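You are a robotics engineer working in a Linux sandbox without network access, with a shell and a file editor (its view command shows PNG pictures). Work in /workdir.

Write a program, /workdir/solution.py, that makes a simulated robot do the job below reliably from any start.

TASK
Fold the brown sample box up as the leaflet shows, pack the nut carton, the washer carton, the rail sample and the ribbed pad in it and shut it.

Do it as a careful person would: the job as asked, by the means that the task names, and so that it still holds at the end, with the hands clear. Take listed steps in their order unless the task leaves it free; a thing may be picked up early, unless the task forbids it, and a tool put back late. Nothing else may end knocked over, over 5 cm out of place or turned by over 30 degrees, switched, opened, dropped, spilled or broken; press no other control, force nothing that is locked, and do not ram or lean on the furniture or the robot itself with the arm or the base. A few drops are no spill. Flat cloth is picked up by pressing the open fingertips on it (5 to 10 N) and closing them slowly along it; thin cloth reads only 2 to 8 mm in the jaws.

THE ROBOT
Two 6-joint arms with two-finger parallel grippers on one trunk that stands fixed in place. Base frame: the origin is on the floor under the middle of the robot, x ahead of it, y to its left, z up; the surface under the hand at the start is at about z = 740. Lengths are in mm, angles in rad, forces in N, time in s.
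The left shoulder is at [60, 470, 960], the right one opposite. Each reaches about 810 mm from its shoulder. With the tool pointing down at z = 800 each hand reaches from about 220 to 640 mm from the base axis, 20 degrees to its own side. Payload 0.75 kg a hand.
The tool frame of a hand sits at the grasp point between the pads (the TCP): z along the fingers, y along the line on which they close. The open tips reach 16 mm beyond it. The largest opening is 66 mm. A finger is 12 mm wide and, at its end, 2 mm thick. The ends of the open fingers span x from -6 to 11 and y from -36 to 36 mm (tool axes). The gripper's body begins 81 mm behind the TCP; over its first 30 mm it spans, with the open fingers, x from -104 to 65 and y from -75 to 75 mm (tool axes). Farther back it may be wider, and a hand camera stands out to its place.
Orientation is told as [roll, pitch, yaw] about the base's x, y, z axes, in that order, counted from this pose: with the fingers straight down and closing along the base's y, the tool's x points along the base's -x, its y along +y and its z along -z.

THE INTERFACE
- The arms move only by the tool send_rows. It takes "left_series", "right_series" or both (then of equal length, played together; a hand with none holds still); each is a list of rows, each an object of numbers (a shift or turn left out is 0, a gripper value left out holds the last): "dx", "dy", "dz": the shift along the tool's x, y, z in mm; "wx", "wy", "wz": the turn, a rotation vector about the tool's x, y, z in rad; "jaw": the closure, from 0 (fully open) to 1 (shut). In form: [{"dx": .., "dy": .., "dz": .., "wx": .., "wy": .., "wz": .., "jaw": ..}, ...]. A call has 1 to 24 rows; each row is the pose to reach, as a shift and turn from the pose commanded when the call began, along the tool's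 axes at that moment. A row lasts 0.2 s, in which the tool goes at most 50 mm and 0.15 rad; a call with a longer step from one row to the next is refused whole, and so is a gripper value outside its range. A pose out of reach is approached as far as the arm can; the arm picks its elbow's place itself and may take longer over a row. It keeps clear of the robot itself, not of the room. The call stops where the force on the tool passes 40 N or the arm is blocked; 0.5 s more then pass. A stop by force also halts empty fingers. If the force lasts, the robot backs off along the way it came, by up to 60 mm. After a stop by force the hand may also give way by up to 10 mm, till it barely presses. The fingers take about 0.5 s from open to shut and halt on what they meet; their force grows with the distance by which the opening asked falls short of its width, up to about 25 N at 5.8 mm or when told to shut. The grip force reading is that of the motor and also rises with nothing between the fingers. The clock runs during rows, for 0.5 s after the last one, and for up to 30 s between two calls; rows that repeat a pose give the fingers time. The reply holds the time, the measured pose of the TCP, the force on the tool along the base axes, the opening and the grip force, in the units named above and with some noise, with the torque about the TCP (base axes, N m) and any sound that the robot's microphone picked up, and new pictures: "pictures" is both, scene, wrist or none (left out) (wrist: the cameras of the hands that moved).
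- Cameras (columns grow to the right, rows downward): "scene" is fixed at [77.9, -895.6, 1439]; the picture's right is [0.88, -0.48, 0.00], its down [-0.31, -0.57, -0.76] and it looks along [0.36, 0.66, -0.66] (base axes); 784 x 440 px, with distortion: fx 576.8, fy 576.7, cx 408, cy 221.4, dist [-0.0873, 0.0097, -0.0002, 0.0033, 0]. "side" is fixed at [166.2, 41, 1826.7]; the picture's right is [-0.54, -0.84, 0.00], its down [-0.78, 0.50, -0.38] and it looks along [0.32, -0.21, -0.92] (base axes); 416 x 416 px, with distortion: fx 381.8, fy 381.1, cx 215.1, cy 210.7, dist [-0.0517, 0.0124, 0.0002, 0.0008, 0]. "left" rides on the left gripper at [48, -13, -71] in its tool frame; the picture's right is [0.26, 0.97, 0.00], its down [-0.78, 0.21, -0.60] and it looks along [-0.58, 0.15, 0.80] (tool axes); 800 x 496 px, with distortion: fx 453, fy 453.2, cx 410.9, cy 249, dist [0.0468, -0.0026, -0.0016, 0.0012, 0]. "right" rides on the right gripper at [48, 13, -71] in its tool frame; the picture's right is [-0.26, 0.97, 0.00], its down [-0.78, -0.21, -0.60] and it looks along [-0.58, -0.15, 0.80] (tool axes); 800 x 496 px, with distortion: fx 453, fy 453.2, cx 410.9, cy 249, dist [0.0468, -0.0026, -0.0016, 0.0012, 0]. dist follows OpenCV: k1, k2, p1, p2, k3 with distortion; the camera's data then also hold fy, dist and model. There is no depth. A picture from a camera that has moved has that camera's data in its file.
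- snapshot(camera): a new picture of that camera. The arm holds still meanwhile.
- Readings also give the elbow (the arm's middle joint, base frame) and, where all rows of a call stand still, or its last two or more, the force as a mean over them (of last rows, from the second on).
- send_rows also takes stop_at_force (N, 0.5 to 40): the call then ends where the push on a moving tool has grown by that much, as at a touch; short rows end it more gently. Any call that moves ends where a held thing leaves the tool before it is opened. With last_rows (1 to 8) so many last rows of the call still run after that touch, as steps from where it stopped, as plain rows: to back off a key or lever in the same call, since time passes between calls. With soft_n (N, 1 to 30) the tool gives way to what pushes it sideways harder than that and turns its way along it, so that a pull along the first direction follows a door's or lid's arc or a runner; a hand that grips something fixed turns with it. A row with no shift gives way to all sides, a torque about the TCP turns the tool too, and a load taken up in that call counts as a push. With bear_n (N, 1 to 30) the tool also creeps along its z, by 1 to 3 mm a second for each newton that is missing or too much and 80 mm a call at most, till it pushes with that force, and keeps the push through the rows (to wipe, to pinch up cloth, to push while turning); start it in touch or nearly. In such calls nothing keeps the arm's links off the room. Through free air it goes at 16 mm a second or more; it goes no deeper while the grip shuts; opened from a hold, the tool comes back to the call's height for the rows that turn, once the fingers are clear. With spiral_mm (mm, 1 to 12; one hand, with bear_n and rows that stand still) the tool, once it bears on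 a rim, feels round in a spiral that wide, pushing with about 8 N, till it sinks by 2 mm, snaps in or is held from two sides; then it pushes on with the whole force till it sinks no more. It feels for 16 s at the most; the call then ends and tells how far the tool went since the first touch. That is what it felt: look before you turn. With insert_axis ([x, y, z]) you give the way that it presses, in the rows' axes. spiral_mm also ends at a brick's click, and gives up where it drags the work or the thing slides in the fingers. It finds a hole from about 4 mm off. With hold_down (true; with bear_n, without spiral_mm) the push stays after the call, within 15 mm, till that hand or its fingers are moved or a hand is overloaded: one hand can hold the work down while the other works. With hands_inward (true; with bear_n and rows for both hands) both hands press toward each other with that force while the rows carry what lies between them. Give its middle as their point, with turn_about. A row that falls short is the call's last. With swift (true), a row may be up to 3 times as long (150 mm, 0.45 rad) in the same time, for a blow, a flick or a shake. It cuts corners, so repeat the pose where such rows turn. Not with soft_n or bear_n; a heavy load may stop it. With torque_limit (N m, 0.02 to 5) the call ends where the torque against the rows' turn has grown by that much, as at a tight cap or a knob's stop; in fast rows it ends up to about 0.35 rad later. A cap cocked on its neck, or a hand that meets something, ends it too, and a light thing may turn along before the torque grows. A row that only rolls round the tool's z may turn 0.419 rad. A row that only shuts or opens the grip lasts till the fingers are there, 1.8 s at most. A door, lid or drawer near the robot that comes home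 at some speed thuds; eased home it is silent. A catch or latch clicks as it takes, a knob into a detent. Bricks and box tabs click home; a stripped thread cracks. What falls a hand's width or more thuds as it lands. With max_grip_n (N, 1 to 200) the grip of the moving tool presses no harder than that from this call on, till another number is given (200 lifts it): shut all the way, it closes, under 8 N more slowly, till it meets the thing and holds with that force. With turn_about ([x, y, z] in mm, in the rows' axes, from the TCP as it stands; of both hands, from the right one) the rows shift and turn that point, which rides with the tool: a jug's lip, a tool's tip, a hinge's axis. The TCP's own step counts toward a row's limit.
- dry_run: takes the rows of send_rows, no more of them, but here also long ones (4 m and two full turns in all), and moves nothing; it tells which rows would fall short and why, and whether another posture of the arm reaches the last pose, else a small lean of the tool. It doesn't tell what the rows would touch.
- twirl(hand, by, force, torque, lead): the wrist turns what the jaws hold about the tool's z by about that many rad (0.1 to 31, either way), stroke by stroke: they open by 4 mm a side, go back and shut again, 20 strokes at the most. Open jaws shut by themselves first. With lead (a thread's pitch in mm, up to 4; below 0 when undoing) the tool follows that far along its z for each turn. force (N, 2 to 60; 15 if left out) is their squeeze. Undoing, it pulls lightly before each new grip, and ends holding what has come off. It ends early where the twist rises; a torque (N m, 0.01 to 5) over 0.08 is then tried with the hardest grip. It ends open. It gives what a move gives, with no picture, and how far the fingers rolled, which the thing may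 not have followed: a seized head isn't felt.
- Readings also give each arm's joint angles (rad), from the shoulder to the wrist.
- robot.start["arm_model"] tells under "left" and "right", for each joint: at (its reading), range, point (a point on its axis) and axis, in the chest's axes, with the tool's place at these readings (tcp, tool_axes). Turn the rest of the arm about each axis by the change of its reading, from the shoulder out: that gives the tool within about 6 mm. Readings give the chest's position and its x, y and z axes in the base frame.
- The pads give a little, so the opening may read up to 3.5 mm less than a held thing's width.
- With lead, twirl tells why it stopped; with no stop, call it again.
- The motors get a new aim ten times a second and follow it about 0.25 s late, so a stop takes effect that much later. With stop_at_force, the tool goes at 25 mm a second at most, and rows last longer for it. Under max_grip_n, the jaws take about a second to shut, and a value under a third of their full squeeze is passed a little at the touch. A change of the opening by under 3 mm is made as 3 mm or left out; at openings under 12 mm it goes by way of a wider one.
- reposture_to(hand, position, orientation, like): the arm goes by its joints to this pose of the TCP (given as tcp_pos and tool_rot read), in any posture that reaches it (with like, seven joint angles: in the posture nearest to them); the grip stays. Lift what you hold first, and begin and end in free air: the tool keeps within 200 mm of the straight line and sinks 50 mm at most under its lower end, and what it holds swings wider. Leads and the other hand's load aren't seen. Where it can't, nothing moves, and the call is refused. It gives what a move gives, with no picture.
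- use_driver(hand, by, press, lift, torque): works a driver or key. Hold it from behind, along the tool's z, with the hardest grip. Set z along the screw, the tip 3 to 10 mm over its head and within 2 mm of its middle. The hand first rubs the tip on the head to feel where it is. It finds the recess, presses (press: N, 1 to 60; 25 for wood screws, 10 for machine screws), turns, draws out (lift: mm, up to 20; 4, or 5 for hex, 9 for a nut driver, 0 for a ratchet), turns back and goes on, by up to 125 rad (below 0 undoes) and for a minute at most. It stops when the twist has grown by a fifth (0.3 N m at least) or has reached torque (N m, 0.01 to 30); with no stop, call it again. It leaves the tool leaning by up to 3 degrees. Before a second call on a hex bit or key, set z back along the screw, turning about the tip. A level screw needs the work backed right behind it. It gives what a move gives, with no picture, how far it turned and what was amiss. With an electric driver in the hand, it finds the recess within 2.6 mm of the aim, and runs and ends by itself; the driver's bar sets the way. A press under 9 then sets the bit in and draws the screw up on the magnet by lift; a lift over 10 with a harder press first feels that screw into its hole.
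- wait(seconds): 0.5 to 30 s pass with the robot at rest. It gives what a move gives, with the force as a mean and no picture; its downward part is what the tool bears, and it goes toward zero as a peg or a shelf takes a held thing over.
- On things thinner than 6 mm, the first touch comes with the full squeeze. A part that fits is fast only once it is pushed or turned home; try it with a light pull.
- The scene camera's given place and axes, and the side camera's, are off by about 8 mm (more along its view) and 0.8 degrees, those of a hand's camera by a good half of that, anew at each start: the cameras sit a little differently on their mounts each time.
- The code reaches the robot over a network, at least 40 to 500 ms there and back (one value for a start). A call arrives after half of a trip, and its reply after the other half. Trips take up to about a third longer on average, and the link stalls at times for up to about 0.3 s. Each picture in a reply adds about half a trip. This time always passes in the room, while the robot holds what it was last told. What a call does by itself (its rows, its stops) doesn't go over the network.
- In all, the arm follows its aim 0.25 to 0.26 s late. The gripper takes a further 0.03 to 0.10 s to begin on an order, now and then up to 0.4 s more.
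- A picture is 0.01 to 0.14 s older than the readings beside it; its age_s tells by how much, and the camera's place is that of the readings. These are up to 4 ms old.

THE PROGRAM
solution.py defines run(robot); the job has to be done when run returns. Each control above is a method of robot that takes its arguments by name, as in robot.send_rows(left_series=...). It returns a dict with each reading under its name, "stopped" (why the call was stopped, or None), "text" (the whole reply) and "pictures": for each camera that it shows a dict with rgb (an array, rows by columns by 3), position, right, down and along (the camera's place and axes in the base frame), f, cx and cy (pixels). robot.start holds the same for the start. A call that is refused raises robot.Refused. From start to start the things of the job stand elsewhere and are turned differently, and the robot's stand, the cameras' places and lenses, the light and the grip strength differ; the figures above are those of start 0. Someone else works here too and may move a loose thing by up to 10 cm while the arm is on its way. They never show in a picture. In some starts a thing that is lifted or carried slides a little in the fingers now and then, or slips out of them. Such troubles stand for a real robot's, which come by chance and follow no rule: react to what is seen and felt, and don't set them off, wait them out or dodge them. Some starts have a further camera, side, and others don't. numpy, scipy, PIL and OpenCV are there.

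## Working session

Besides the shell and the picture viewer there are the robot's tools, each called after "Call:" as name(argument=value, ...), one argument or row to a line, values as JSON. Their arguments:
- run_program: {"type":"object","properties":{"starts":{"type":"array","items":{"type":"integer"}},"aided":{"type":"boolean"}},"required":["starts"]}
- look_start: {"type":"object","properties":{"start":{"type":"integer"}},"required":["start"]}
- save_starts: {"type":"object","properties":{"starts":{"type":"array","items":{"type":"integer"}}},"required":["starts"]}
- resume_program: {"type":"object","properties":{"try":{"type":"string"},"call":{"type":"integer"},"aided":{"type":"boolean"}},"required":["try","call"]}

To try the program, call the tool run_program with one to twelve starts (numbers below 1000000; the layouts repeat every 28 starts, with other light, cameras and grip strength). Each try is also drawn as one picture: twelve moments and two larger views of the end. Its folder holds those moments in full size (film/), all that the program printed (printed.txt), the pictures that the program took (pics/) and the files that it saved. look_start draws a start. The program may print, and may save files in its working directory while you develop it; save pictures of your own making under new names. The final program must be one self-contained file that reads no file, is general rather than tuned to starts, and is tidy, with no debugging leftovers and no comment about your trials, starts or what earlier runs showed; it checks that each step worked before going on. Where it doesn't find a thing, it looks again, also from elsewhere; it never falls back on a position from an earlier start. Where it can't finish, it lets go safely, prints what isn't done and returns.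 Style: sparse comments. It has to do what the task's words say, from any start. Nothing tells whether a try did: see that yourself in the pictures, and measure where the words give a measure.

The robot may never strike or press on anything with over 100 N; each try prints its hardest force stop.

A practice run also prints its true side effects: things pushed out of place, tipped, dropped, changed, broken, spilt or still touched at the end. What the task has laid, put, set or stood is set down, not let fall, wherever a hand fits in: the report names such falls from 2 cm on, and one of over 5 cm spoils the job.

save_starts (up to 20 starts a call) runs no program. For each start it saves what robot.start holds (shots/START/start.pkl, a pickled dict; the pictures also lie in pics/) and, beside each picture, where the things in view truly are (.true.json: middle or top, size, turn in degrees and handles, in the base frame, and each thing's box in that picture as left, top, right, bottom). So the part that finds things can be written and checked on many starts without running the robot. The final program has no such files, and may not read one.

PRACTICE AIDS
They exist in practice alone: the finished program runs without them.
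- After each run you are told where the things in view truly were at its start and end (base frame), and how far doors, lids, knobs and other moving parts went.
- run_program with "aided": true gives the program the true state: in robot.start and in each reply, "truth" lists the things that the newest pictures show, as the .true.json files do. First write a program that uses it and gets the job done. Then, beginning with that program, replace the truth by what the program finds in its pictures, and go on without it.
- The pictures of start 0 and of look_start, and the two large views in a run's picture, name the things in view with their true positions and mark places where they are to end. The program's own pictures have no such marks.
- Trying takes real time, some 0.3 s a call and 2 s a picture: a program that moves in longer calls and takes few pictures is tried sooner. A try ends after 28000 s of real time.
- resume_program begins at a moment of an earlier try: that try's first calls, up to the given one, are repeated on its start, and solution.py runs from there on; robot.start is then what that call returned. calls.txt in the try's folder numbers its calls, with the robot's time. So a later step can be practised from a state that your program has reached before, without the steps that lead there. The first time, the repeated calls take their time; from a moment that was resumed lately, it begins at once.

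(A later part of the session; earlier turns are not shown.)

```bash
cd /workdir && cat src/g_fold.py
```

```text
    # ------------------------------------------------------------ folding

    def hold(self, hand, u, v, axes, width):
        """Press the box down on the table."""
        self.move({hand: [Way((u, v, 90), axes, width, NO_FORCE, 0), Way((u, v, 10))]})
        self.press(hand, u, v)

    def press(self, hand, u, v):
        self.move({hand: [Way((u, v, CARD)), Way(force=-8 * Z)]}, step=3)
        self.bear_down([hand], 25)
        self.holder = hand

    def bracing(self, hand, push):
        """The waypoint at which a holding hand adds that push to its pressing."""
        return Way(force=hand.force[2] * Z + push)

    def lift(self, hand, hinge, out, length, axes, finger, top, squeezes, effort):
        """Raise a flat panel by pressing a finger's pad against its cut edge."""
        if self.off_place() > 28:
            raise Trouble('the box has slid away')
        holder, edge, top, (first, last) = hand.mate, hinge + length * out, top + 4 * effort, squeezes
        self.move({hand: [Way(edge + 6 * out + 75 * Z, axes, OPEN, NO_FORCE, finger), Way(edge + 6 * out + 10 * Z)]})
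        shift = self.touch(hand, edge + 4 * out)
        self.move({hand: [Way(edge + shift, force=-first * out - 2 * Z)], holder: [self.bracing(holder, 9.5 * out)]}, step=2)
        steps = np.linspace((3, 2, first), (top, 2 + (first - last) / 2, last), 12)
        self.move({hand: [arc(hinge + shift, out, a, length, *forces) for a, *forces in steps]}, step=length / 16)
        self.move({hand: [Way(edge + 7 * out + 0.85 * length * np.sin(np.radians(top)) * Z, force=NO_FORCE)],
                   holder: [self.bracing(holder, 0)]}, step=8)
        self.rise(hand, 70)

    def bend(self, hand, hinge, out, length, axes, width, finger, seconds, angle):
        """Reach under a raised panel and push it past its place, since the card springs back."""
        under = [hinge + a * out + z * Z for a, z in ((length + 7, 0.62 * length), (length + 7, 7.5), (length - 2, 7.5),
                                                      (0.78 * length, 0.33 * length), (0.49 * length, 0.58 * length))]
        radius = 0.74 * length
        self.move({hand: [Way(under[0] + 50 * Z, axes, width, NO_FORCE, finger), Way(under[0])]})
        self.move({hand: [Way(at) for at in under[1:]]}, step=6)
        self.move({hand: [arc(hinge, out, a, radius, 3) for a in np.linspace(65, angle, 7)]}, step=6)
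        if seconds:
            self.arms.wait(seconds)
        ways = [arc(hinge, out, a, radius) for a in np.linspace(angle - 10, 0.5 * angle - 8, 4)]
        self.move({hand: ways + [Way(hinge + 0.75 * length * out + 78 * Z)]}, step=10)

    def fold(self, hand, name, view, lift_it, bend_it, angle, least):
        """Lift and bend a panel, harder each time, till it stays at the least angle asked for."""
        lifts, bends, low = 0, 0, True
        while self.angles[name] < least:
            if lifts + bends == 2 * TRIES:
                raise Trouble(f'the {name if isinstance(name, str) else name[0]} does not stay folded')
            low = self.angles[name] < (20 if low else 40)
            self.unsure = [name] + [other for other in PANELS if PANELS[other].parent == name and not low]
            if low and lift_it:
                lift_it(effort=min(lifts, 3))
                lifts += 1
            else:
                bend_it(min(angle + 3 * bends ** 2, angle + 20, 170))
                bends += 1
            self.look(hand, view)

    def hold_floor(self, hand, v=22):
        """Hold the floor with one hand, after the other has made way."""
        sign = 1 if hand is self.aft else -1
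        self.stand_clear()
        self.move({self.fore: [FRONT_VIEW], self.aft: [LID_VIEW]})
        self.hold(hand, 0, v * sign, tool(90, 0, (26.5 + v / 4) * sign), 20)

    def fold_sides(self):
        self.hold_floor(self.aft)
        self.look(self.fore, FRONT_VIEW)
        for s in (1, -1):
            hinge, axes = PANELS['side', s].hinge, tool(90, 8 * s, -16 - 6 * s)
            self.fold(self.fore, ('side', s), SIDE_VIEWS[s],
                      partial(self.lift, self.fore, hinge - 5 * V, s * U, 48.6, axes, -s, 60, (12, 12)),
                      partial(self.bend, self.fore, hinge - 40 * V, s * U, 48.6, axes, OPEN, -s, 15), 153 + 4 * s, 83)

    def push_ear(self, hand, s, end, past):
        corner, axes = np.array([100 * s, 73.3 * end, 0]), tool(90, 3 * s, 30 * end)

        def way(angle, push=0.0, radius=42, height=13):
            along, round_ = heading(angle, end * V, -s * U), heading(angle + 90, end * V, -s * U)
            at = corner + radius * along + height * Z - 4 * abs(np.sin(np.radians(angle))) * round_
            return Way(at, axes, OPEN, push * round_, -s)

        self.move({hand: [way(-40, 0, 47, 80), way(-40, 0, 47)]})
        self.move({hand: [way(a, min(a / 40, 3)) for a in np.linspace(0, past, 10)]}, step=7)
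        self.arms.wait(8)
        self.move({hand: [way(90), way(50), way(50, 0, 50, 75)]}, step=12)
        # Turning the ear in bends its side outward a little.
        self.move({hand: [Way((125 * s, 40 * end, 75)), Way((125 * s, 40 * end, 30))]})
        self.move({hand: [Way((96 * s, 40 * end, 30), force=-2 * s * U)]}, step=5)
        self.move({hand: [Way((115 * s, 40 * end, 30), force=NO_FORCE), Way((115 * s, 40 * end, 80))]}, step=8)

    def fold_ears(self):
        """A back ear that sticks out over the back wall would jam it."""
        for hand, end, kind, view in ((self.fore, -1, 'front ear', FRONT_VIEW), (self.aft, 1, 'back ear', BACK_VIEW)):
            if not hand.mate.force.any():
                self.hold_floor(hand.mate)
                self.look(hand, view)
            for s in (-1, 1):
                past, least = (135, 77) if end < 0 else (136 + 7 * s, 83)
                self.fold(hand, (kind, s), view, None, partial(self.push_ear, hand, s, end), past, least)

    def raise_front(self):
        """Stand the front panel up, crease its top and let it spring back."""
        hand, holder, hinge = self.fore, self.aft, PANELS['front wall'].hinge
        self.move({hand: [Way((0, -190, 80), tool(0, 0, -30), OPEN, NO_FORCE, -1), Way((0, -188, 12), tool(0, 0, -45))]})
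        shift = self.touch(hand, (0, -186, 0))
        self.move({hand: [Way((0, -185, 4) + shift, force=NO_FORCE), Way((0, -163, 4) + shift)]}, step=8)
        steps = ((10, 86), (25, 85), (40, 84), (55, 76), (70, 72), (80, 72), (90, 72))
        self.move({hand: [arc(hinge, -V, a, r, 2) for a, r in steps], holder: [self.bracing(holder, -2 * V)]}, step=7)
        self.move({hand: [Way((0, -69, 71), force=(0, 7, -3)), Way((0, -60, 65), force=(0, 7, -6))],
                   holder: [self.bracing(holder, -5 * V)]}, step=3)
        # Pressed against the ears, the wall would swing them under the inner wall; so the rest is done from above.
        steps = ((-64, 62, 45, 7), (-62, 55, 42, 9), (-60, 48, 36, 10), (-57, 41, 30, 10))
        self.move({hand: [Way((0, v, z), tool(0, 0, -lean), force=-press * Z) for v, z, lean, press in steps],
                   holder: [self.bracing(holder, 0)]}, step=2.5)
        self.arms.wait(5)
        self.move({hand: [Way((0, -60, 55), force=NO_FORCE), Way((0, -70, 68)), Way((0, -100, 68)), Way((0, -135, 55)),
                          Way((0, -160, 70))]}, step=8)
        self.angles['front wall'] = 50

    def roll_front(self):
        """Roll the inner wall over the ears between the two fingers."""
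        hand, holder, hinge = self.fore, self.aft, PANELS['front wall'].hinge
        self.move({hand: [Way((0, -165, 75), tool(0, 0, -45), OPEN, NO_FORCE, -1), Way((0, -135, 25))]})
        steps = ((35, 42, 45, 0), (55, 42, 46, 3), (65, 42, 48, 3), (76, 41, 50, 3), (87, 40, 50, 3))
        self.move({hand: [arc(hinge, -V, a, r, push)._replace(axes=tool(0, 0, -lean)) for a, r, lean, push in steps],
                   holder: [self.bracing(holder, -2 * V)]}, step=5)
        if hand.astray() > 6.5:
            raise Trouble('the finger has slid up the front wall')
        steps = ((38, 46, 46, 2, 0), (30, 28, 44, 1, 2), (21, 14, 40, 1, 3), (13, 4, 36, 1, 3))
        for z, lean, width, push, press in steps:
            self.move({hand: [Way((0, -79, z), tool(0, 0, -lean), width, (0, push, -press))]}, step=4, twist=0.07)

    def latch_front(self):
        """Pinch the tabs over their slots, lifting them off the floor, then ease the pinch so that they can drop in."""
        hand, holder = self.fore, self.aft
        for lean in (0, 5, -6, 8):
            self.move({hand: [Way((0, -79, 9), tool(0), min(hand.opening + 8, 34), -2 * Z, -1)],
                       holder: [self.bracing(holder, 3 * V)]}, step=4, twist=0.07, hold=1, max_grip_n=200)
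            self.move({hand: [Way((0, -73, 13), width=10, force=2 * Z, finger=0), Way((0, -73, 16), width=0, force=3 * Z)]},
                      step=2, hold=6)
            if hand.opening < 12:
                self.move({hand: [Way()]}, hold=2, max_grip_n=5)
                self.move({hand: [Way((0, -74, 11), tool(0, 0, lean), force=-4 * Z)]}, step=2, twist=0.05, hold=4)
            if self.arms.clicks >= 2:
                break
        self.move({hand: [Way(width=30, force=NO_FORCE)], holder: [self.bracing(holder, 0)]}, hold=2, max_grip_n=200)
        self.rise(hand, 95)

    def fold_front(self):
        hand = self.fore
        self.hold_floor(self.aft, 33)
        for tries in range(3 * TRIES):
            clicked, raised, before = self.arms.clicks >= 2, self.angles['front wall'] > 20, self.box
            self.angles.update({'wall top': 80, 'inner wall': 99} if clicked else {'inner wall': 9 * raised})
            self.unsure = ['front wall'] if clicked else ['front wall', 'wall top']
            self.look(hand, FRONT_VIEW if clicked else FRONT_VIEW._replace(at=(0, -210, 150)))
            # A half-raised wall blurs the fit, and the other hand has held the box still.
            if tries and raised and not clicked and norm(before.gap(self.box)[:2]) < 9:
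                self.box = before
            wall, top = self.angles['front wall'], self.angles['wall top']
            if wall > 82 and clicked:
                self.angles['front wall'] = 90
                return
            if wall < 20 and top < 10:
                self.lift(hand, -126.1 * V, -V, 50, tool(0, 0, -12), -1, 48, (12, 3), min(tries, 3))
            elif wall < 82 and top < 38:
                self.raise_front()
            else:
                self.roll_front()
                self.latch_front()
        raise Trouble('the front wall does not latch')

    def lift_flap(self, top, squeeze, effort):
        self.lift(self.aft, PANELS['flap'].hinge, V, FLAP, tool(0, 0, 8), 1, top, (12, squeeze), effort)

    def raise_lid(self):
        """Slide a finger under the lid, and stand the back wall up by it."""
        hand, holder = self.aft, self.fore
        self.move({hand: [Way((0, 325, 200), tool(0, 0, 38), OPEN, NO_FORCE, 1), Way((0, 322, 90)),
                          Way((0, 319, 12), tool(0, 0, 45))]})
        shift = self.touch(hand, (0, 317, 0))
        self.move({hand: [Way((0, 316, 3) + shift, force=NO_FORCE), Way((0, 295, 3) + shift), Way((0, 262, 6))],
                   holder: [self.bracing(holder, 2 * V)]}, step=7)
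        steps = ((12, 4), (20, 8), (30, 12), (45, 17), (60, 17), (75, 17), (85, 17), (90, 17))
        self.move({hand: [lid_way(wall, lid, 125, length=LID + FLAP) for wall, lid in steps],
                   holder: [self.bracing(holder, 0)]}, step=10)
        self.move({hand: [lid_way(75, 10, 125, 0), lid_way(60, 0, 125, 0), Way((0, 245, 190)), Way((0, 330, 225))]}, step=12)

    def fold_back(self):
        """The flat lid gives no hold, so its rim is first curled up by a finger's thickness."""
        fore, aft = self.fore, self.aft
        self.stand_clear()
        self.move({aft: [LID_VIEW], fore: [Way((0, 0, 130), tool(90, 0, -20), 40)]})
        if self.angles['back wall'] < 20 and self.angles['flap'] < 13:
            self.hold(fore, 0, 150, tool(90, 0, -41), 58)
            self.look(aft, LID_VIEW)
            self.fold(aft, 'flap', LID_VIEW, partial(self.lift_flap, 42, 6), None, 0, 13)
            self.rise(fore, 100)
        self.move({fore: [Way((0, 0, 130), tool(90, 0, -15)), Way((0, -10, 130), tool(-90, 0, -15))]})
        self.hold(fore, 0, -15, tool(-90, 0, -15), 50)
        self.look(aft, LID_VIEW)
        if self.angles['back wall'] < 20:
            self.unsure = ['back wall', 'lid']
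            self.raise_lid()
            self.look(aft, LID_VIEW)
        if self.angles['back wall'] < 20:
            raise Trouble('the back wall does not stay up')

    def tip_back(self):
        """Press the lid down on the table; the light tray tips up, and the back wall's fold stays as it is."""
        fore, hinge = self.fore, PANELS['back wall'].hinge + CARD * Z
        swing = [Way(hinge + 81 * heading(slope, V, Z)) for slope in (55, 42, 30, 20, 12, 5)]
        if self.angles['floor'] > 15:
            self.move({fore: [Way((0, 158, 170), tool(90, 0, -38)), Way((0, 158, 10))]})
        else:
            self.move({fore: [Way((0, 70, 150), tool(90, 0, -38)), Way((0, 105, 90))]})
            self.unsure = ['floor', 'back wall', 'lid']
            self.move({fore: swing}, step=5)
        self.press(fore, 0, 158)
        self.angles.update({'floor': 35, 'back wall': 0, 'lid': 0})
        self.unsure = ['floor']
        self.look(self.aft, LID_VIEW)

    def tip_forward(self):
        """Lead the lid up by its flap, which lies loosely between the fingers, till the tray stands again."""
        fore, aft, flap = self.fore, self.aft, self.angles['flap']

        def on_flap(slope, radius, width):
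            hinge = PANELS['back wall'].hinge + HINGE_Z * Z + (WALL + LID) * heading(slope, V, Z)
            return Way(hinge + radius * heading(slope + flap, V, Z), tool(0, 0, 90 - slope - flap), width, NO_FORCE, 0)

        self.move({aft: [on_flap(0, 110, 30), on_flap(0, 55, 30)]})
        self.move({aft: [on_flap(0, 24, 30), on_flap(0, 20, 11)]}, step=7)
        self.rise(fore, 170)
        self.angles.update({'floor': 0, 'back wall': 35})
        self.unsure = ['floor', 'back wall', 'lid']
        self.move({fore: [FRONT_VIEW]})
        self.move({aft: [on_flap(slope, 20, 11) for slope in range(5, 41, 5)]}, step=8, twist=0.05)
        self.move({aft: [on_flap(37, 22, 30), on_flap(37, 70, 30), AFT_STAND_BACK._replace(axes=tool(0, 0, 20))]}, step=15)
        self.look(fore, FRONT_VIEW)
        if self.angles['floor'] > 15:
            raise Trouble('the tray has not come down again')
        self.angles['floor'] = 0

    def fold_wings(self):
        """Turn the wings and the flap in while the table backs the lid."""
        fore, aft = self.fore, self.aft
        self.rise(fore, 170)
        self.move({aft: [LID_VIEW], fore: [Way((0, -10, 190), tool(90, 0, -15), 50)]})
        if self.unsure:
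            self.look(aft, LID_VIEW)
        self.tip_back()
        for s in (1, -1):
            hinge, axes = PANELS['wing', s].hinge, tool(90, 3 * s, 24)
            self.fold(aft, ('wing', s), WING_VIEWS[s],
                      partial(self.lift, aft, hinge + 182 * V, s * U, 39.6, axes, -s, 69 - 9 * s, (12, 10 + 2 * s)),
                      partial(self.bend, aft, hinge + 218 * V, s * U, 39.6, axes, OPEN, -s, 8), 159, 88)
        # A flap that is bent only part way presses on the front wall, and that keeps the lid shut.
        self.fold(aft, 'flap', LID_VIEW, partial(self.lift_flap, 60, 12),
                  partial(self.bend, aft, PANELS['flap'].hinge, V, FLAP, tool(0, 0, 22), 30, 1, 0), 115, 51)
        self.tip_forward()

    def tuck_lid(self):
        """Swing the lid over from behind, and guide its flap in behind the front wall."""
        fore, aft = self.fore, self.aft

        def behind(wall, lid, radius):
            return lid_way(wall, lid, radius)._replace(axes=tool(90, 0, 55 - 0.15 * max(lid - 10, 0)))

        start = lid_way(25, 0, 122, 0).at
        self.move({aft: [Way((0, 330, 225), tool(90, 0, 55), 50, NO_FORCE, 0), Way(start + 70 * V + 40 * Z), Way(start)],
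                   fore: [Way((0, -70, 110), tool(-90, 0, -35), 60, NO_FORCE, 0), Way((0, -70, 57))]})
        self.move({fore: [Way((0, -70, 51), force=-3 * Z)]}, step=3)
        self.bear_down([fore], 14)
        self.move({aft: [behind(50, 8, 122), behind(70, 10, 122), behind(85, 12, 110), behind(90, 30, 85)]}, step=10)
        self.move({aft: [behind(90, 42, 70), behind(90, 54, 60)]}, step=6)
        self.move({fore: [Way(force=NO_FORCE), Way((0, -85, 62)), Way((0, -130, 95)),
                          Way((0, -130, 150), tool(0, 0, -10), 42, finger=1)]})
        self.move({aft: [behind(90, 58, 60)]}, step=8)
        self.move({fore: [Way((0, -22, 162))]})
        self.move({fore: [corner_way(50, 62, 0), corner_way(60, 62, 0)]}, step=6)
        self.move({aft: [Way((0, 40, 100), force=NO_FORCE), Way((0, 100, 70), tool(90, 0, 35)), Way((0, 100, 38))]})
        self.move({aft: [Way((0, 81, 38), force=-V)]}, step=4)
        for lid, flap, push in ((63, 80, 1), (66, 95, 2), (70, 105, 2.5), (75, 105, 2.5), (79, 102, 2.5)):
            self.move({fore: [corner_way(lid, flap, push)], aft: [Way(force=-(push + 0.5) * V)]}, step=3, twist=0.07)
        self.move({fore: [Way((0, -44, 74), tool(0, 0, -12), 48, -Z)], aft: [Way(force=-V)]}, step=10)

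    def shut(self):
        fore, aft = self.fore, self.aft
        self.look(fore, FRONT_VIEW)
        if self.angles['lid'] < 72:
            self.unsure = ['back wall', 'lid']
            self.tuck_lid()
        else:
            self.move({fore: [Way((0, -44, 125), tool(0, 0, -12), 48, NO_FORCE, 1), Way((0, -44, 90))]})
        self.move({fore: [Way((0, -46, 51), force=-5 * Z)]}, step=4)
        self.arms.wait(10)
        if aft.force.any():
            self.move({aft: [Way((0, 100, 45), force=NO_FORCE), Way((0, 250, 150))]}, step=15)
        self.rise(fore, 110)
        self.angles['flap'], self.unsure = 86, ['back wall', 'lid']
        self.look(fore, FRONT_VIEW)
        if self.angles['back wall'] + self.angles['lid'] < 173:
            raise Trouble('the lid does not stay shut')

    # ------------------------------------------------------------ the whole job

    def let_go(self):
        """Set down what is held, take the pressure off and lift both hands."""
        self.arms.wait(0.5)
        if self.angles['back wall'] > 10:
            self.unsure = self.unsure or ['back wall', 'lid']
        if self.held:
            hand, item, origin, axes, _ = self.held
            if self.holding():
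                self.arms.move(TABLE, {hand: [Way(width=GRIP_WIDTH)]})
                self.carry(origin, axes, CARD * self.in_box(item))
            else:
                self.fallen.add(item)
                self.set_place(item, Sighting(Frame(*hand.aim[0][:2]), item.size, 0))
        self.held = None
        if self.holder and self.holder.aim[0][2] < TABLE_Z + 12:
            self.bear_down([self.holder], 18)
        for hand in sorted(self.arms.hands, key=lambda hand: hand is self.holder):
            self.arms.move(TABLE, {hand: [Way(force=NO_FORCE, finger=0)]})
            if hand.width < OPEN - 1 and hand.opening > hand.width + 1.5:
                self.arms.move(TABLE, {hand: [Way(width=min(hand.opening + 12, OPEN))]}, hold=3, max_grip_n=200)
            if hand.aim[0][2] < TABLE_Z + 100:
                self.arms.move(TABLE, {hand: [Way(TABLE.local(hand.aim[0] - 60 * hand.aim[1][:, 2]))]}, step=12)
            self.rise(hand, 130)
            if hand.astray() > 11:
                hand.infer_command()
                self.rise(hand, 130)

    def attempt(self, name, step):
        for _ in range(TRIES):
            try:
                step()
                return True
            except self.troubles as trouble:
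                print(f'{name}: {trouble}')
            for _ in range(2):
                with suppress(*self.troubles):
                    self.let_go()
                    break
        return False

    def steps(self):
        return [('find the box', self.find_things), ('slide the flat box within reach', self.place_blank),
                ('fold the sides up', self.fold_sides), ('turn the ears in', self.fold_ears),
                ('roll the front wall over', self.fold_front), ('fold the back wall up', self.fold_back),
                ('turn the wings and the flap in', self.fold_wings),
                *((f'pack the {item.name}', partial(self.pack, item)) for item in ITEMS),
                ('shut the lid', self.shut)]


def run(robot):
    job = Job(robot)
    steps = job.steps()
    for k, (name, step) in enumerate(steps):
        if not job.attempt(name, step):
            print('Not done:', ', '.join(name for name, _ in steps[k:]))
            return
    print('The box is folded, packed and shut.')
```

```bash
cd /workdir && cat src/f_job.py
```

```text
# ---------------------------------------------------------------- the job

# Where both arms reach every crease, for a lid that points to the left.
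WORK_POSE = (402.0, -45.0, np.radians(-8))
# Tip and leans for the right hand; the left one mirrors them.
SURVEY = (((400, -140, 280), (-80, 0, -20)), ((440, -350, 300), (0, 0, 0)), ((300, -330, 300), (0, 10, 0)),
          ((330, -130, 290), (0, 5, -10)), ((400, -260, 280), (90, 0, -10)), ((470, -300, 250), (150, -20, -5)))
SURVEY_SHIFTS = (0, 0, 0), (40, -30, 30), (-30, -10, 40)
# Views of the blank in the box frame, for the hand at its front wall and the hand at its lid.
FORE_VIEWS = (((30, -150, 150), (90, 0, 10)), ((40, -20, 110), (90, 8, -25)), ((-60, -130, 130), (0, 0, -15)),
              ((0, -40, 140), (-90, 0, -25)))
AFT_VIEWS = (((0, 250, 150), (90, 0, 25)), ((40, 170, 130), (80, 0, 35)), ((-60, 220, 130), (0, 0, 25)),
             ((0, 260, 160), (-90, 0, 10)))
FRONT_VIEW = Way((-20, -160, 210), tool(90, 0, 3), OPEN, NO_FORCE, 0)
LID_VIEW = Way((20, 240, 210), tool(90, 0, 33), OPEN, NO_FORCE, 0)
SIDE_VIEWS = {s: FRONT_VIEW._replace(at=(60 * s - 10, -175, 165)) for s in (1, -1)}
BACK_VIEW = LID_VIEW._replace(at=(45, 170, 215))
WING_VIEWS = {s: LID_VIEW._replace(at=(40 * s + 20, 210, 220)) for s in (1, -1)}
STAND_BACK = Way((0, -260, 170), tool(90), OPEN, NO_FORCE, 0)
AFT_STAND_BACK = Way((-30, 330, 225), tool(-90, 0, 20))
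OVER_LID = 225.0
# The part of the floor that the fingers reach and the lid's wings and flap leave free, and each item's place in it.
INSIDE_MIDDLE, INSIDE_HALF = np.array([(0, 3), (67, 59.5)])
SLOTS = {'nut carton': (46, 12), 'washer carton': (-46, 27), 'rail sample': (0, 18), 'ribbed pad': (-43, -36)}
TRIES = 4
Held = namedtuple('Held', 'hand item origin axes offset')


def arc(hinge, out, angle, radius, push=0.0, squeeze=0.0):
    """The waypoint on a panel's outer face, pushing it round its hinge and squeezing it toward the hinge."""
    along, round_ = heading(angle, out, Z), heading(angle + 90, out, Z)
    return Way(hinge + HINGE_Z * (Z - round_) + radius * along, force=push * round_ - squeeze * along)


def lid_way(wall, lid, radius, push=1.0, length=LID):
    """The waypoint on the lid's outside; under a low lid the finger meets it at its far edge."""
    hinge, slope = PANELS['back wall'].hinge + WALL * heading(wall, V, Z), wall + lid
    if slope >= 45:
        return arc(hinge, V, slope, radius, push)
    way = arc(hinge, V, slope, length, push)
    return way._replace(at=way.at - (length - radius) * heading(45, V, Z))


def corner_way(lid, flap, push):
    """One finger on the lid and the other on its flap."""
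    upper = lid_way(90, lid, 123).at
    hinge = PANELS['back wall'].hinge + WALL * Z + LID * heading(90 + lid, V, Z)
    span = upper - arc(hinge, V, 90 + lid + flap, 24).at
    return Way(upper, tool(0, 0, -np.degrees(np.arctan2(span[2], span[1]))), norm(span), (0, push, -0.5), 1)


class Job:
    """The fore hand works on the front wall's side of the box, the aft hand on the lid's side."""

    def __init__(self, robot):
        self.arms, self.troubles = Arms(robot), (Trouble, robot.Refused)
        self.calibration = Calibration(self.arms.hands)
        self.box = self.fore = self.aft = self.holder = None
        self.angles, self.unsure = dict.fromkeys(PANELS, 0.0), []
        self.free = np.zeros(MAP_X.shape, bool)
        self.places, self.packed, self.fallen, self.held = {}, [], set(), None

    def move(self, paths, **options):
        self.arms.move(self.box, paths, **options)

    def rise(self, hand, height):
        """Let off the force and go straight up, if the hand is lower."""
        at = TABLE.local(hand.aim[0])
        self.arms.move(TABLE, {hand: [Way(force=NO_FORCE, finger=0), Way((*at[:2], max(at[2], height)))]}, step=20)

    def bear_down(self, hands, force):
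        """Make up the pressure of hands that touch, going by what they feel."""
        self.arms.move(TABLE, {hand: [Way(force=hand.force - (force - hand.felt[2]) * Z)] for hand in hands})

    def touch(self, hand, at):
        """Come down on the table; gives the shift that makes the touch a light one."""
        self.move({hand: [Way(at), Way(force=-2 * Z)]}, step=3)
        return np.clip((hand.felt[2] - 10) / 3.5, -2, 8) * Z

    # ------------------------------------------------------------ finding the things

    def survey(self, shift=(0, 0, 0)):
        views = []
        for hand in self.arms.hands:
            self.rise(hand, 240)
        for at, leans in SURVEY:
            paths = {hand: [Way(np.add(at, shift) * [1, hand.side, 1], Frame(flip=hand.side).tool(tool(*leans)), OPEN)]
                     for hand in self.arms.hands}
            self.arms.move(TABLE, paths, step=40, hold=1)
            views += [self.arms.view(hand) for hand in self.arms.hands]
        return views

    def calibrate(self, views):
        """Refine the calibration and the pose of the blank; tells whether both hands saw it."""
        calibration, known = self.calibration, len(self.calibration.sightings)
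        self.box = find_blank(views)
        calibration.frames.append(self.box)
        for spans in ((60, 40, 25, 12, 6, 4), (24, 12, 6, 3), (8, 4, 3)):
            del calibration.sightings[known:]
            good = {view.hand for view in views if calibration.add_blank(view, spans)}
            self.box = calibration.solve()
        return len(good) == 2

    def find_things(self):
        for shift in SURVEY_SHIFTS:
            views = self.survey(shift)
            for view in views:
                self.calibration.add_fingers(view)
            if not self.calibrate(views):
                continue
            self.fore, self.aft = (self.arms.right, self.arms.left)[::self.box.flip]
            self.free |= sum(view.top_down(view.table) > 0.9 for view in views) > 0
            for item in ITEMS:
                self.note_item(item, views)
            if len(self.places) == len(ITEMS):
                break
        if self.fore is None:
            raise Trouble('the flat box was not found')

    def note_item(self, item, views, near=None, radius=0):
        """Note where the pictures show the item; near where it has fallen, it may stand on its edge."""
        length, width, height = item.size
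        for size in (item.size, (length, height, width))[:1 + (item in self.fallen and near is not None)]:
            sightings = [sight_item(view, item, size, partial(hidden_by_box, view, self.box, self.angles), near, radius)
                         for view in views]
            if any(sightings):
                self.set_place(item, max(filter(None, sightings), key=lambda s: s.score))
                return True
        return False

    def set_place(self, item, sighting):
        if item in self.places:
            old = self.places[item]
            self.free |= footprint(old.frame, [outline(old.size, 12)]) > 0
        self.places[item] = sighting

    def room(self, item):
        """How far each cell of the table is from everything but this item and the flat box."""
        own = self.places[item]
        taken = ~(self.free | (blank_print(self.box) | footprint(own.frame, [outline(own.size, 14)]) > 0))
        taken = cv2.morphologyEx(taken.astype(np.uint8), cv2.MORPH_OPEN, np.ones((3, 3)))
        for other, place in self.places.items():
            if other != item:
                taken |= footprint(place.frame, [outline(place.size)])
        return distance_to(taken)

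    def look(self, hand, way):
        """Measure the box's pose and hinge angles from about this waypoint."""
        for shift in ((0, 0, 0), (-40, 0, 50), (30, 0, 100)):
            self.move({hand: [way._replace(at=np.add(way.at, shift))]}, hold=1)
            view = self.arms.view(hand)
            state = locate_box(view, self.box, self.angles, self.unsure)
            if state:
                (self.box, self.angles), self.unsure = state, []
                return view
        raise Trouble('the box is not where it was')

    # ------------------------------------------------------------ handling the samples

    def in_box(self, item):
        return self.angles['front wall'] > 45 and (abs(self.box.local(self.places[item].frame.origin)) < (95, 76, 1)).all()

    def hand_for(self, item):
        if self.in_box(item):
            return self.fore
        return self.arms.left if self.places[item].frame.pose[1] > 0 else self.arms.right

    def packing_lean(self, hand):
        return 20 if hand is self.aft else 5

    def grasp_for(self, item, lid_up):
        hand, place = self.hand_for(item), self.places[item]
        in_way = lid_up and partial(lid_in_way, self.work_frame())
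        if self.in_box(item):
            in_way = partial(walls_in_way, self.box, place.size[1])
        return choose_grasp(hand, place, self.packing_lean(hand), self.room(item), in_way)

    def travel(self, hand, at, axes, height, **options):
        """Go to a point given in the base frame, at no less than that height, and over the lid if it is in the way."""
        here, there = TABLE.local(hand.aim[0]), TABLE.local(at)
        height = max(here[2], there[2], height)
        if self.angles['back wall'] > 10:
            track = self.box.local(TABLE.point(np.linspace(here, there, 20)))
            if (abs(track[:, :2] - (0, 165)) < (190, 95)).all(1).any() and norm((there - here)[:2]) > 60:
                height = max(height, OVER_LID)
        ways = [Way((*here[:2], height), finger=0), Way((*there[:2], height), axes), Way(there)]
        self.arms.move(TABLE, {hand: ways}, **options)

    def make_way(self, hand):
        """Take the other hand out of this one's way to the box."""
        other = hand.mate
        if self.angles['back wall'] > 10 and norm(self.box.local(other.aim[0])[:2]) < 250:
            way = STAND_BACK if other is self.fore else AFT_STAND_BACK
            self.travel(other, self.box.point(way.at), self.box.tool(way.axes), 120)

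    def search(self, item):
        """Look for an item that is not where it was: from above that place first, then all over the table."""
        if item in self.places:
            hand, near = self.hand_for(item), self.places[item].frame.origin
            outward = unit((near - hand.shoulder) * [1, 1, 0])
            self.make_way(hand)
            for swing in (0, 0.9):
                facing = turn((np.arctan2(outward[1], outward[0]) + swing * hand.side) * Z)
                self.travel(hand, near - 110 * facing[:, 0] + 250 * Z, facing @ tool(0), 250, hold=1)
                if self.note_item(item, [self.arms.view(hand)], near, 220):
                    return
        if not any(self.note_item(item, self.survey(shift)) for shift in SURVEY_SHIFTS):
            raise Trouble(f'the {item.name} was not found')

    def locate(self, item):
        if item not in self.places or not self.places[item].score:
            self.search(item)

    def approach(self, item):
        """Come down over the item till two looks agree on where it lies; gives the hand and the grasp."""
        self.locate(item)
        for tries in range(2 * TRIES):
            hand, grasp = self.hand_for(item), self.grasp_for(item, self.angles['back wall'] > 10)
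            self.make_way(hand)
            self.arms.move(TABLE, {hand: [Way(width=OPEN)]})
            self.travel(hand, grasp.tip + grasp.axes @ HOVER, grasp.axes, 90, hold=1)
            grasp = self.follow(hand, item, grasp, 20)
            if grasp and self.in_box(item):
                self.arms.move(TABLE, {hand: [Way(TABLE.local(grasp.tip + 65 * Z), grasp.axes)]}, step=15)
            elif grasp:
                self.arms.move(TABLE, {hand: [Way(TABLE.local(grasp.tip + grasp.axes @ CLOSE_BY), grasp.axes)]},
                               step=15, hold=1)
                grasp = self.follow(hand, item, grasp, 8) if tries < TRIES else grasp
            if grasp:
                return hand, grasp
        raise Trouble(f'the {item.name} could not be approached')

    def follow(self, hand, item, grasp, tolerance):
        """Look at the item again and shift the grasp with it; None if it lies farther off than that."""
        before = self.places[item]
        if not self.note_item(item, [self.arms.view(hand)], before.frame.origin, 130):
            self.search(item)
            return None
        change = before.frame.gap(self.places[item].frame)
        swing = wrap(change[2], np.pi / 2 if before.size[0] == before.size[1] else np.pi)
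        if norm(change[:2]) > tolerance or abs(swing) > tolerance / 45 or before.size != self.places[item].size:
            return None
        tip = grasp.tip + [*change[:2], 0]
        return Grasp(tip, hand.lean_in(tip, turn(swing * Z) @ grasp.axes), grasp.strain)

    def grip(self, hand, item, grasp):
        place = self.places[item]
        at, width = TABLE.local(grasp.tip) + CARD * Z * self.in_box(item), place.size[1]
        opening = min(width + 12, OPEN) if self.in_box(item) else OPEN
        self.arms.move(TABLE, {hand: [Way(at + 22 * Z, width=opening), Way(at)]}, step=6, hold=1)
        self.arms.move(TABLE, {hand: [Way(width=GRIP_WIDTH)]}, hold=4)
        tip, axes = hand.tip()
        self.held = Held(hand, item, place, grasp.axes, axes.T @ ((grasp.tip - tip) * [1, 1, 0]) * [1, 0, 1])
        self.check_held()
        self.arms.move(TABLE, {hand: [Way(at + 38 * Z)]}, step=10, carrying=True)
        self.check_held()

    def holding(self):
        return self.held and any(-5 < self.held.hand.opening - width < 12 for width in self.held.item.size[1:])

    def check_held(self):
        if not self.holding():
            raise Trouble(f'the {self.held.item.name} is not in the fingers')

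    def set_down(self, target, floor=0.0):
        """Lower the held item till it rests at the target, let go and draw back."""
        hand, item, _, _, offset = self.held
        at = TABLE.local(target.frame.point(grip_point(target) + floor * Z) - hand.aim[1] @ offset)
        self.arms.move(TABLE, {hand: [Way(at + 26 * Z)]}, step=12, hold=1, carrying=True)
        self.check_held()
        self.arms.move(TABLE, {hand: [Way(at + 22 * Z), Way(at + 10 * Z)]}, step=6, carrying=True)
        self.arms.move(TABLE, {hand: [Way(at), Way(force=-2 * Z)]}, step=4, hold=1)
        self.arms.move(TABLE, {hand: [Way(width=min(hand.opening + 10, OPEN))]}, hold=3)
        self.held = None
        self.set_place(item, target)
        self.arms.move(TABLE, {hand: [Way(at + 25 * Z, force=NO_FORCE), Way(at + 70 * Z)]}, step=10)

    def carry(self, target, axes, floor=0.0):
        """Carry the held item low over the table, rising only where the box asks for it."""
        hand = self.held.hand
        if floor:
            track = np.linspace(hand.aim[0], target.frame.point(50 * Z), 30)
            low = track[(abs(self.box.local(track)[:, :2] - (0, 95)) > (200, 255)).any(1)]
            if len(low):
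                self.arms.move(TABLE, {hand: [Way(TABLE.local(low[-1]))]}, step=25, carrying=True)
        height = 88 if floor or self.in_box(self.held.item) else 45
        self.travel(hand, target.frame.point(height * Z), axes, height, step=25, carrying=True)
        self.set_down(target, floor)

    def work_frame(self):
        x, y, yaw = WORK_POSE
        return Frame(x, y * self.box.flip, yaw * self.box.flip, self.box.flip)

    def off_place(self):
        """How far the box is from the working place, by its shift or by how far its turn swings the lid."""
        gap = self.box.gap(self.work_frame())
        return max(norm(gap[:2]), 200 * abs(gap[2]))

    def slide_frames(self):
        gap = self.box.gap(self.work_frame())
        return [self.box.moved(t * gap) for t in np.linspace(0, 1, 9)]

    def box_distance(self):
        """How far each cell of the table is from the box and from its way to the working place."""
        return distance_to(sum(map(blank_print, self.slide_frames())))

    def edge_distance(self):
        table = np.zeros(MAP_X.shape, np.uint8)
        fill_hull(table, np.argwhere(cv2.erode(self.free.astype(np.uint8), np.ones((9, 9))))[:, ::-1])
        return distance_to(1 - table)

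    def needs_parking(self, item):
        place = self.places[item]
        in_the_way = self.box_distance()[cells(place.frame.point(edge_points(place.size)))].min() < 26
        return in_the_way or self.grasp_for(item, True).strain > 5

    def parking(self, hand, item, grasp):
        """A free spot near by, clear of the box and easy to reach, and the tool's axes there."""
        place, room, box = self.places[item], self.room(item), self.box_distance()
        spots = np.stack([MAP_X, MAP_Y, np.full_like(MAP_X, TABLE_Z)], -1)[::2, ::2].reshape(-1, 3)
        reach = norm((spots - hand.shoulder)[:, :2], axis=1)
        spots = spots[(reach > 300) & (reach < 560) & (spots[:, 1] * hand.side < -60) & (spots[:, 0] > 290)]
        options, in_way, inland = [], partial(lid_in_way, self.work_frame()), self.edge_distance()[cells(spots)]
        for swing in np.radians([0, 30, -30, 60, -60, 90, -90]):
            body = cells(spots[:, None] + edge_points(place.size) @ (turn(swing * Z) @ place.frame.axes).T)
            fingers = cells(spots[:, None] + np.outer([-42, 42], turn(swing * Z) @ grasp.axes[:, 1]))
            slack = np.min([room[body].min(1) - 16, box[body].min(1) - 34, room[fingers].min(1) - 8], 0)
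            merit = slack.clip(max=12) + 0.07 * inland.clip(max=150)
            merit -= 0.04 * norm(spots - place.frame.origin, axis=1) + 2 * abs(swing)
            options += [(merit[k], spots[k], swing) for k in np.argsort(-merit)[:240:6] if slack[k] > -10]
        for _, spot, swing in sorted(options, key=lambda option: -option[0]):
            axes = turn(swing * Z) @ grasp.axes
            q, parked = hand.joints(spot, axes), place._replace(frame=Frame(*spot[:2], place.frame.pose[2] + swing))
            if (q[4] > 0.2 and abs(q[5]) < 2.8 and abs(q[5] - hand.joints(*grasp[:2])[5]) < 2.5
                    and clearance(spot, axes, TABLE, PLATFORM) > 10
                    and choose_grasp(hand, parked, self.packing_lean(hand), room, in_way).strain < 1):
                return parked, axes
        raise Trouble(f'there is no free spot for the {item.name}')

    def park(self, hand, item, grasp):
        parked, axes = self.parking(hand, item, grasp)
        self.grip(hand, item, grasp)
        self.carry(parked, axes)

    def clear_way(self):
        """Set the samples that lie in the box's way, or are hard to reach, on a better spot."""
        for item in ITEMS:
            if item in self.places and self.needs_parking(item):
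                for _ in range(TRIES):
                    hand, grasp = self.approach(item)
                    if not self.needs_parking(item):
                        break
                    self.park(hand, item, grasp)
                self.rise(hand, 150)

    def gap_in_box(self, item, spots, half):
        """How far a rectangle with these half sides keeps from the packed items, for each spot in the box."""
        gaps = [np.full(len(spots), 99.0)]
        for other in self.packed:
            if other != item:
                points = self.box.local(self.places[other].frame.point(edge_points(self.places[other].size)))
                gaps.append((abs(spots[:, None] - points[:, :2]) - half).max(2).min(1))
        return np.min(gaps, 0)

    def slot(self, item):
        """The item's own place in the box, shifted as far as the packed items ask."""
        size, (u, v) = self.places[item].size, SLOTS[item.name]
        half = np.array([size[1], size[0]]) / 2
        spots = np.mgrid[-66:67:2.0, -66:67:2.0].reshape(2, -1).T + INSIDE_MIDDLE
        rim = (INSIDE_HALF - half - abs(spots - INSIDE_MIDDLE)).min(1)
        gap = np.minimum(self.gap_in_box(item, spots, half), self.gap_in_box(item, spots, (half[0] + 8, 8)) + 4)
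        merit = np.minimum(np.minimum(gap, 10), rim + 10) - 0.1 * norm(spots - INSIDE_MIDDLE - (u, v * self.box.flip), axis=1)
        place = self.box.point((*spots[merit.argmax()], 0))
        return self.places[item]._replace(frame=Frame(*place[:2], self.box.pose[2] + np.pi / 2))

    def lies_well(self, item):
        """Whether the item lies in the box, clear of the others and of the lid's wings and flap."""
        place = self.places[item]
        points = self.box.local(place.frame.point(edge_points(place.size)))[:, :2]
        inner = [self.places[other].frame.local(self.box.point(np.pad(points, ((0, 0), (0, 1)))))
                 for other in self.packed]
        overlaps = [(np.divide(self.places[other].size[:2], 2) - abs(p[:, :2])).min(1).max()
                    for other, p in zip(self.packed, inner)]
        return (abs(points - INSIDE_MIDDLE) < INSIDE_HALF + (13, 7)).all() and max(overlaps, default=0) < 6

    def within_grip(self, item):
        return self.grasp_for(item, True).strain < 45

    def put_in(self, item):
        for _ in range(TRIES):
            hand, grasp = self.approach(item)
            if grasp.strain <= 5 or self.in_box(item):
                break
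            self.park(hand, item, grasp)
        else:
            raise Trouble(f'the {item.name} cannot be gripped squarely')
        target, sign = self.slot(item), 1 if hand is self.aft else -1
        self.grip(hand, item, grasp)
        self.carry(target, self.box.tool(tool(-90 * sign, 0, sign * self.packing_lean(hand))), CARD)

    def pack(self, item):
        if self.unsure:
            self.make_way(self.fore)
            self.look(self.fore, FRONT_VIEW)
        self.locate(item)
        if not self.in_box(item) or item in self.fallen and self.within_grip(item):
            self.put_in(item)
        for tries in range(TRIES):
            self.make_way(self.fore)
            self.rise(self.fore, 120)
            spot = self.box.local(self.places[item].frame.origin)
            view = self.look(self.fore, Way(spot + [0, -45, 130], tool(90, 0, -5), OPEN))
            if not self.note_item(item, [view], self.box.origin, 130):
                self.search(item)
            # What lies untidily but cannot be gripped again is left for the lid to tell.
            if self.in_box(item) and (self.lies_well(item) or tries > 1 or not self.within_grip(item)):
                self.packed.append(item)
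                return
            self.put_in(item)
        raise Trouble(f'the {item.name} is not in the box')

    # ------------------------------------------------------------ bringing the blank within reach

    def drag(self):
        """Slide the box to the working place under the fingertips of both hands."""
        frames = self.slide_frames()
        edge = max(MAP_X[self.free.sum(1) > 60].min() + 45, 285)
        spots = {self.fore: [(u, v) for v in (-152, -100, -55, 0) for u in (0, 55, -55)],
                 self.aft: [(u, v) for v in (245, 220, 195, 165) for u in (0, 40, 70, -60)]}
        if any(self.angles.values()):
            spots = {self.fore: [(0, 30)], self.aft: [(0, 220)]}
        down, touch, slide, up = {}, {}, {}, {}
        for hand, sign in ((self.fore, -1), (self.aft, 1)):
            spot = max(((u, v, CARD) for u, v in spots[hand]),
                       key=lambda p: min(frames[0].point(p)[0], frames[-1].point(p)[0], edge))
            track = np.array([TABLE.local(frame.point(spot)) for frame in frames])
            axes = max((frames[-1].tool(tool(90, 0, lean * sign)) for lean in (15, 5, -8)),
                       key=lambda axes: min(0.45, *(hand.joints(p, axes)[4] for p in TABLE.point(track))))
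            pulls = 5 * unit(np.gradient(track, axis=0))
            self.rise(hand, 90)
            down[hand] = [Way(track[0] + 90 * Z, axes, 10, NO_FORCE, 0), Way(track[0] + 10 * Z)]
            touch[hand] = [Way(track[0]), Way(force=-5 * Z)]
            slide[hand] = list(zip(track, pulls))
            up[hand] = [Way(force=NO_FORCE), Way(track[-1] + 15 * Z)]
        self.arms.move(TABLE, down)
        self.arms.move(TABLE, touch, step=4, hold=1)
        self.bear_down(touch, 16)
        presses = {hand: hand.force for hand in slide}
        self.arms.move(TABLE, {hand: [Way(p, force=presses[hand] + pull) for p, pull in slide[hand]] for hand in slide},
                       step=40, hold=2)
        self.arms.move(TABLE, {hand: [Way(force=presses[hand])] + up[hand] for hand in up}, step=8)
        self.free |= blank_print(self.box) * (MAP_X > edge - 45) > 0
        self.box = frames[-1]

    def view_blank(self, count):
        views = []
        for hand in self.arms.hands:
            self.rise(hand, 90)
        for (fore_at, fore_leans), (aft_at, aft_leans) in zip(FORE_VIEWS[:count], AFT_VIEWS):
            self.move({self.fore: [Way(fore_at, tool(*fore_leans), OPEN)],
                       self.aft: [Way(aft_at, tool(*aft_leans), OPEN)]}, hold=1)
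            views += [self.arms.view(hand) for hand in self.arms.hands]
        if not self.calibrate(views):
            self.calibrate(self.survey())

    def place_blank(self):
        for _ in range(6):
            if self.off_place() < 9:
                break
            self.clear_way()
            self.drag()
            self.view_blank(1)
        if self.off_place() > 25:
            raise Trouble('the flat box could not be brought within reach')
        self.clear_way()
        self.view_blank(4)

    def stand_clear(self):
        """Lift both hands, and slide the box back if the folding has shifted it."""
        for _ in range(TRIES):
            for hand in self.arms.hands:
                self.rise(hand, 100)
            if self.off_place() < 16 or self.angles['back wall'] > 10:
                return
            self.drag()
            for hand in self.arms.hands:
                self.rise(hand, 100)
            self.move({self.aft: [LID_VIEW]})
            self.look(self.fore, FRONT_VIEW)
```

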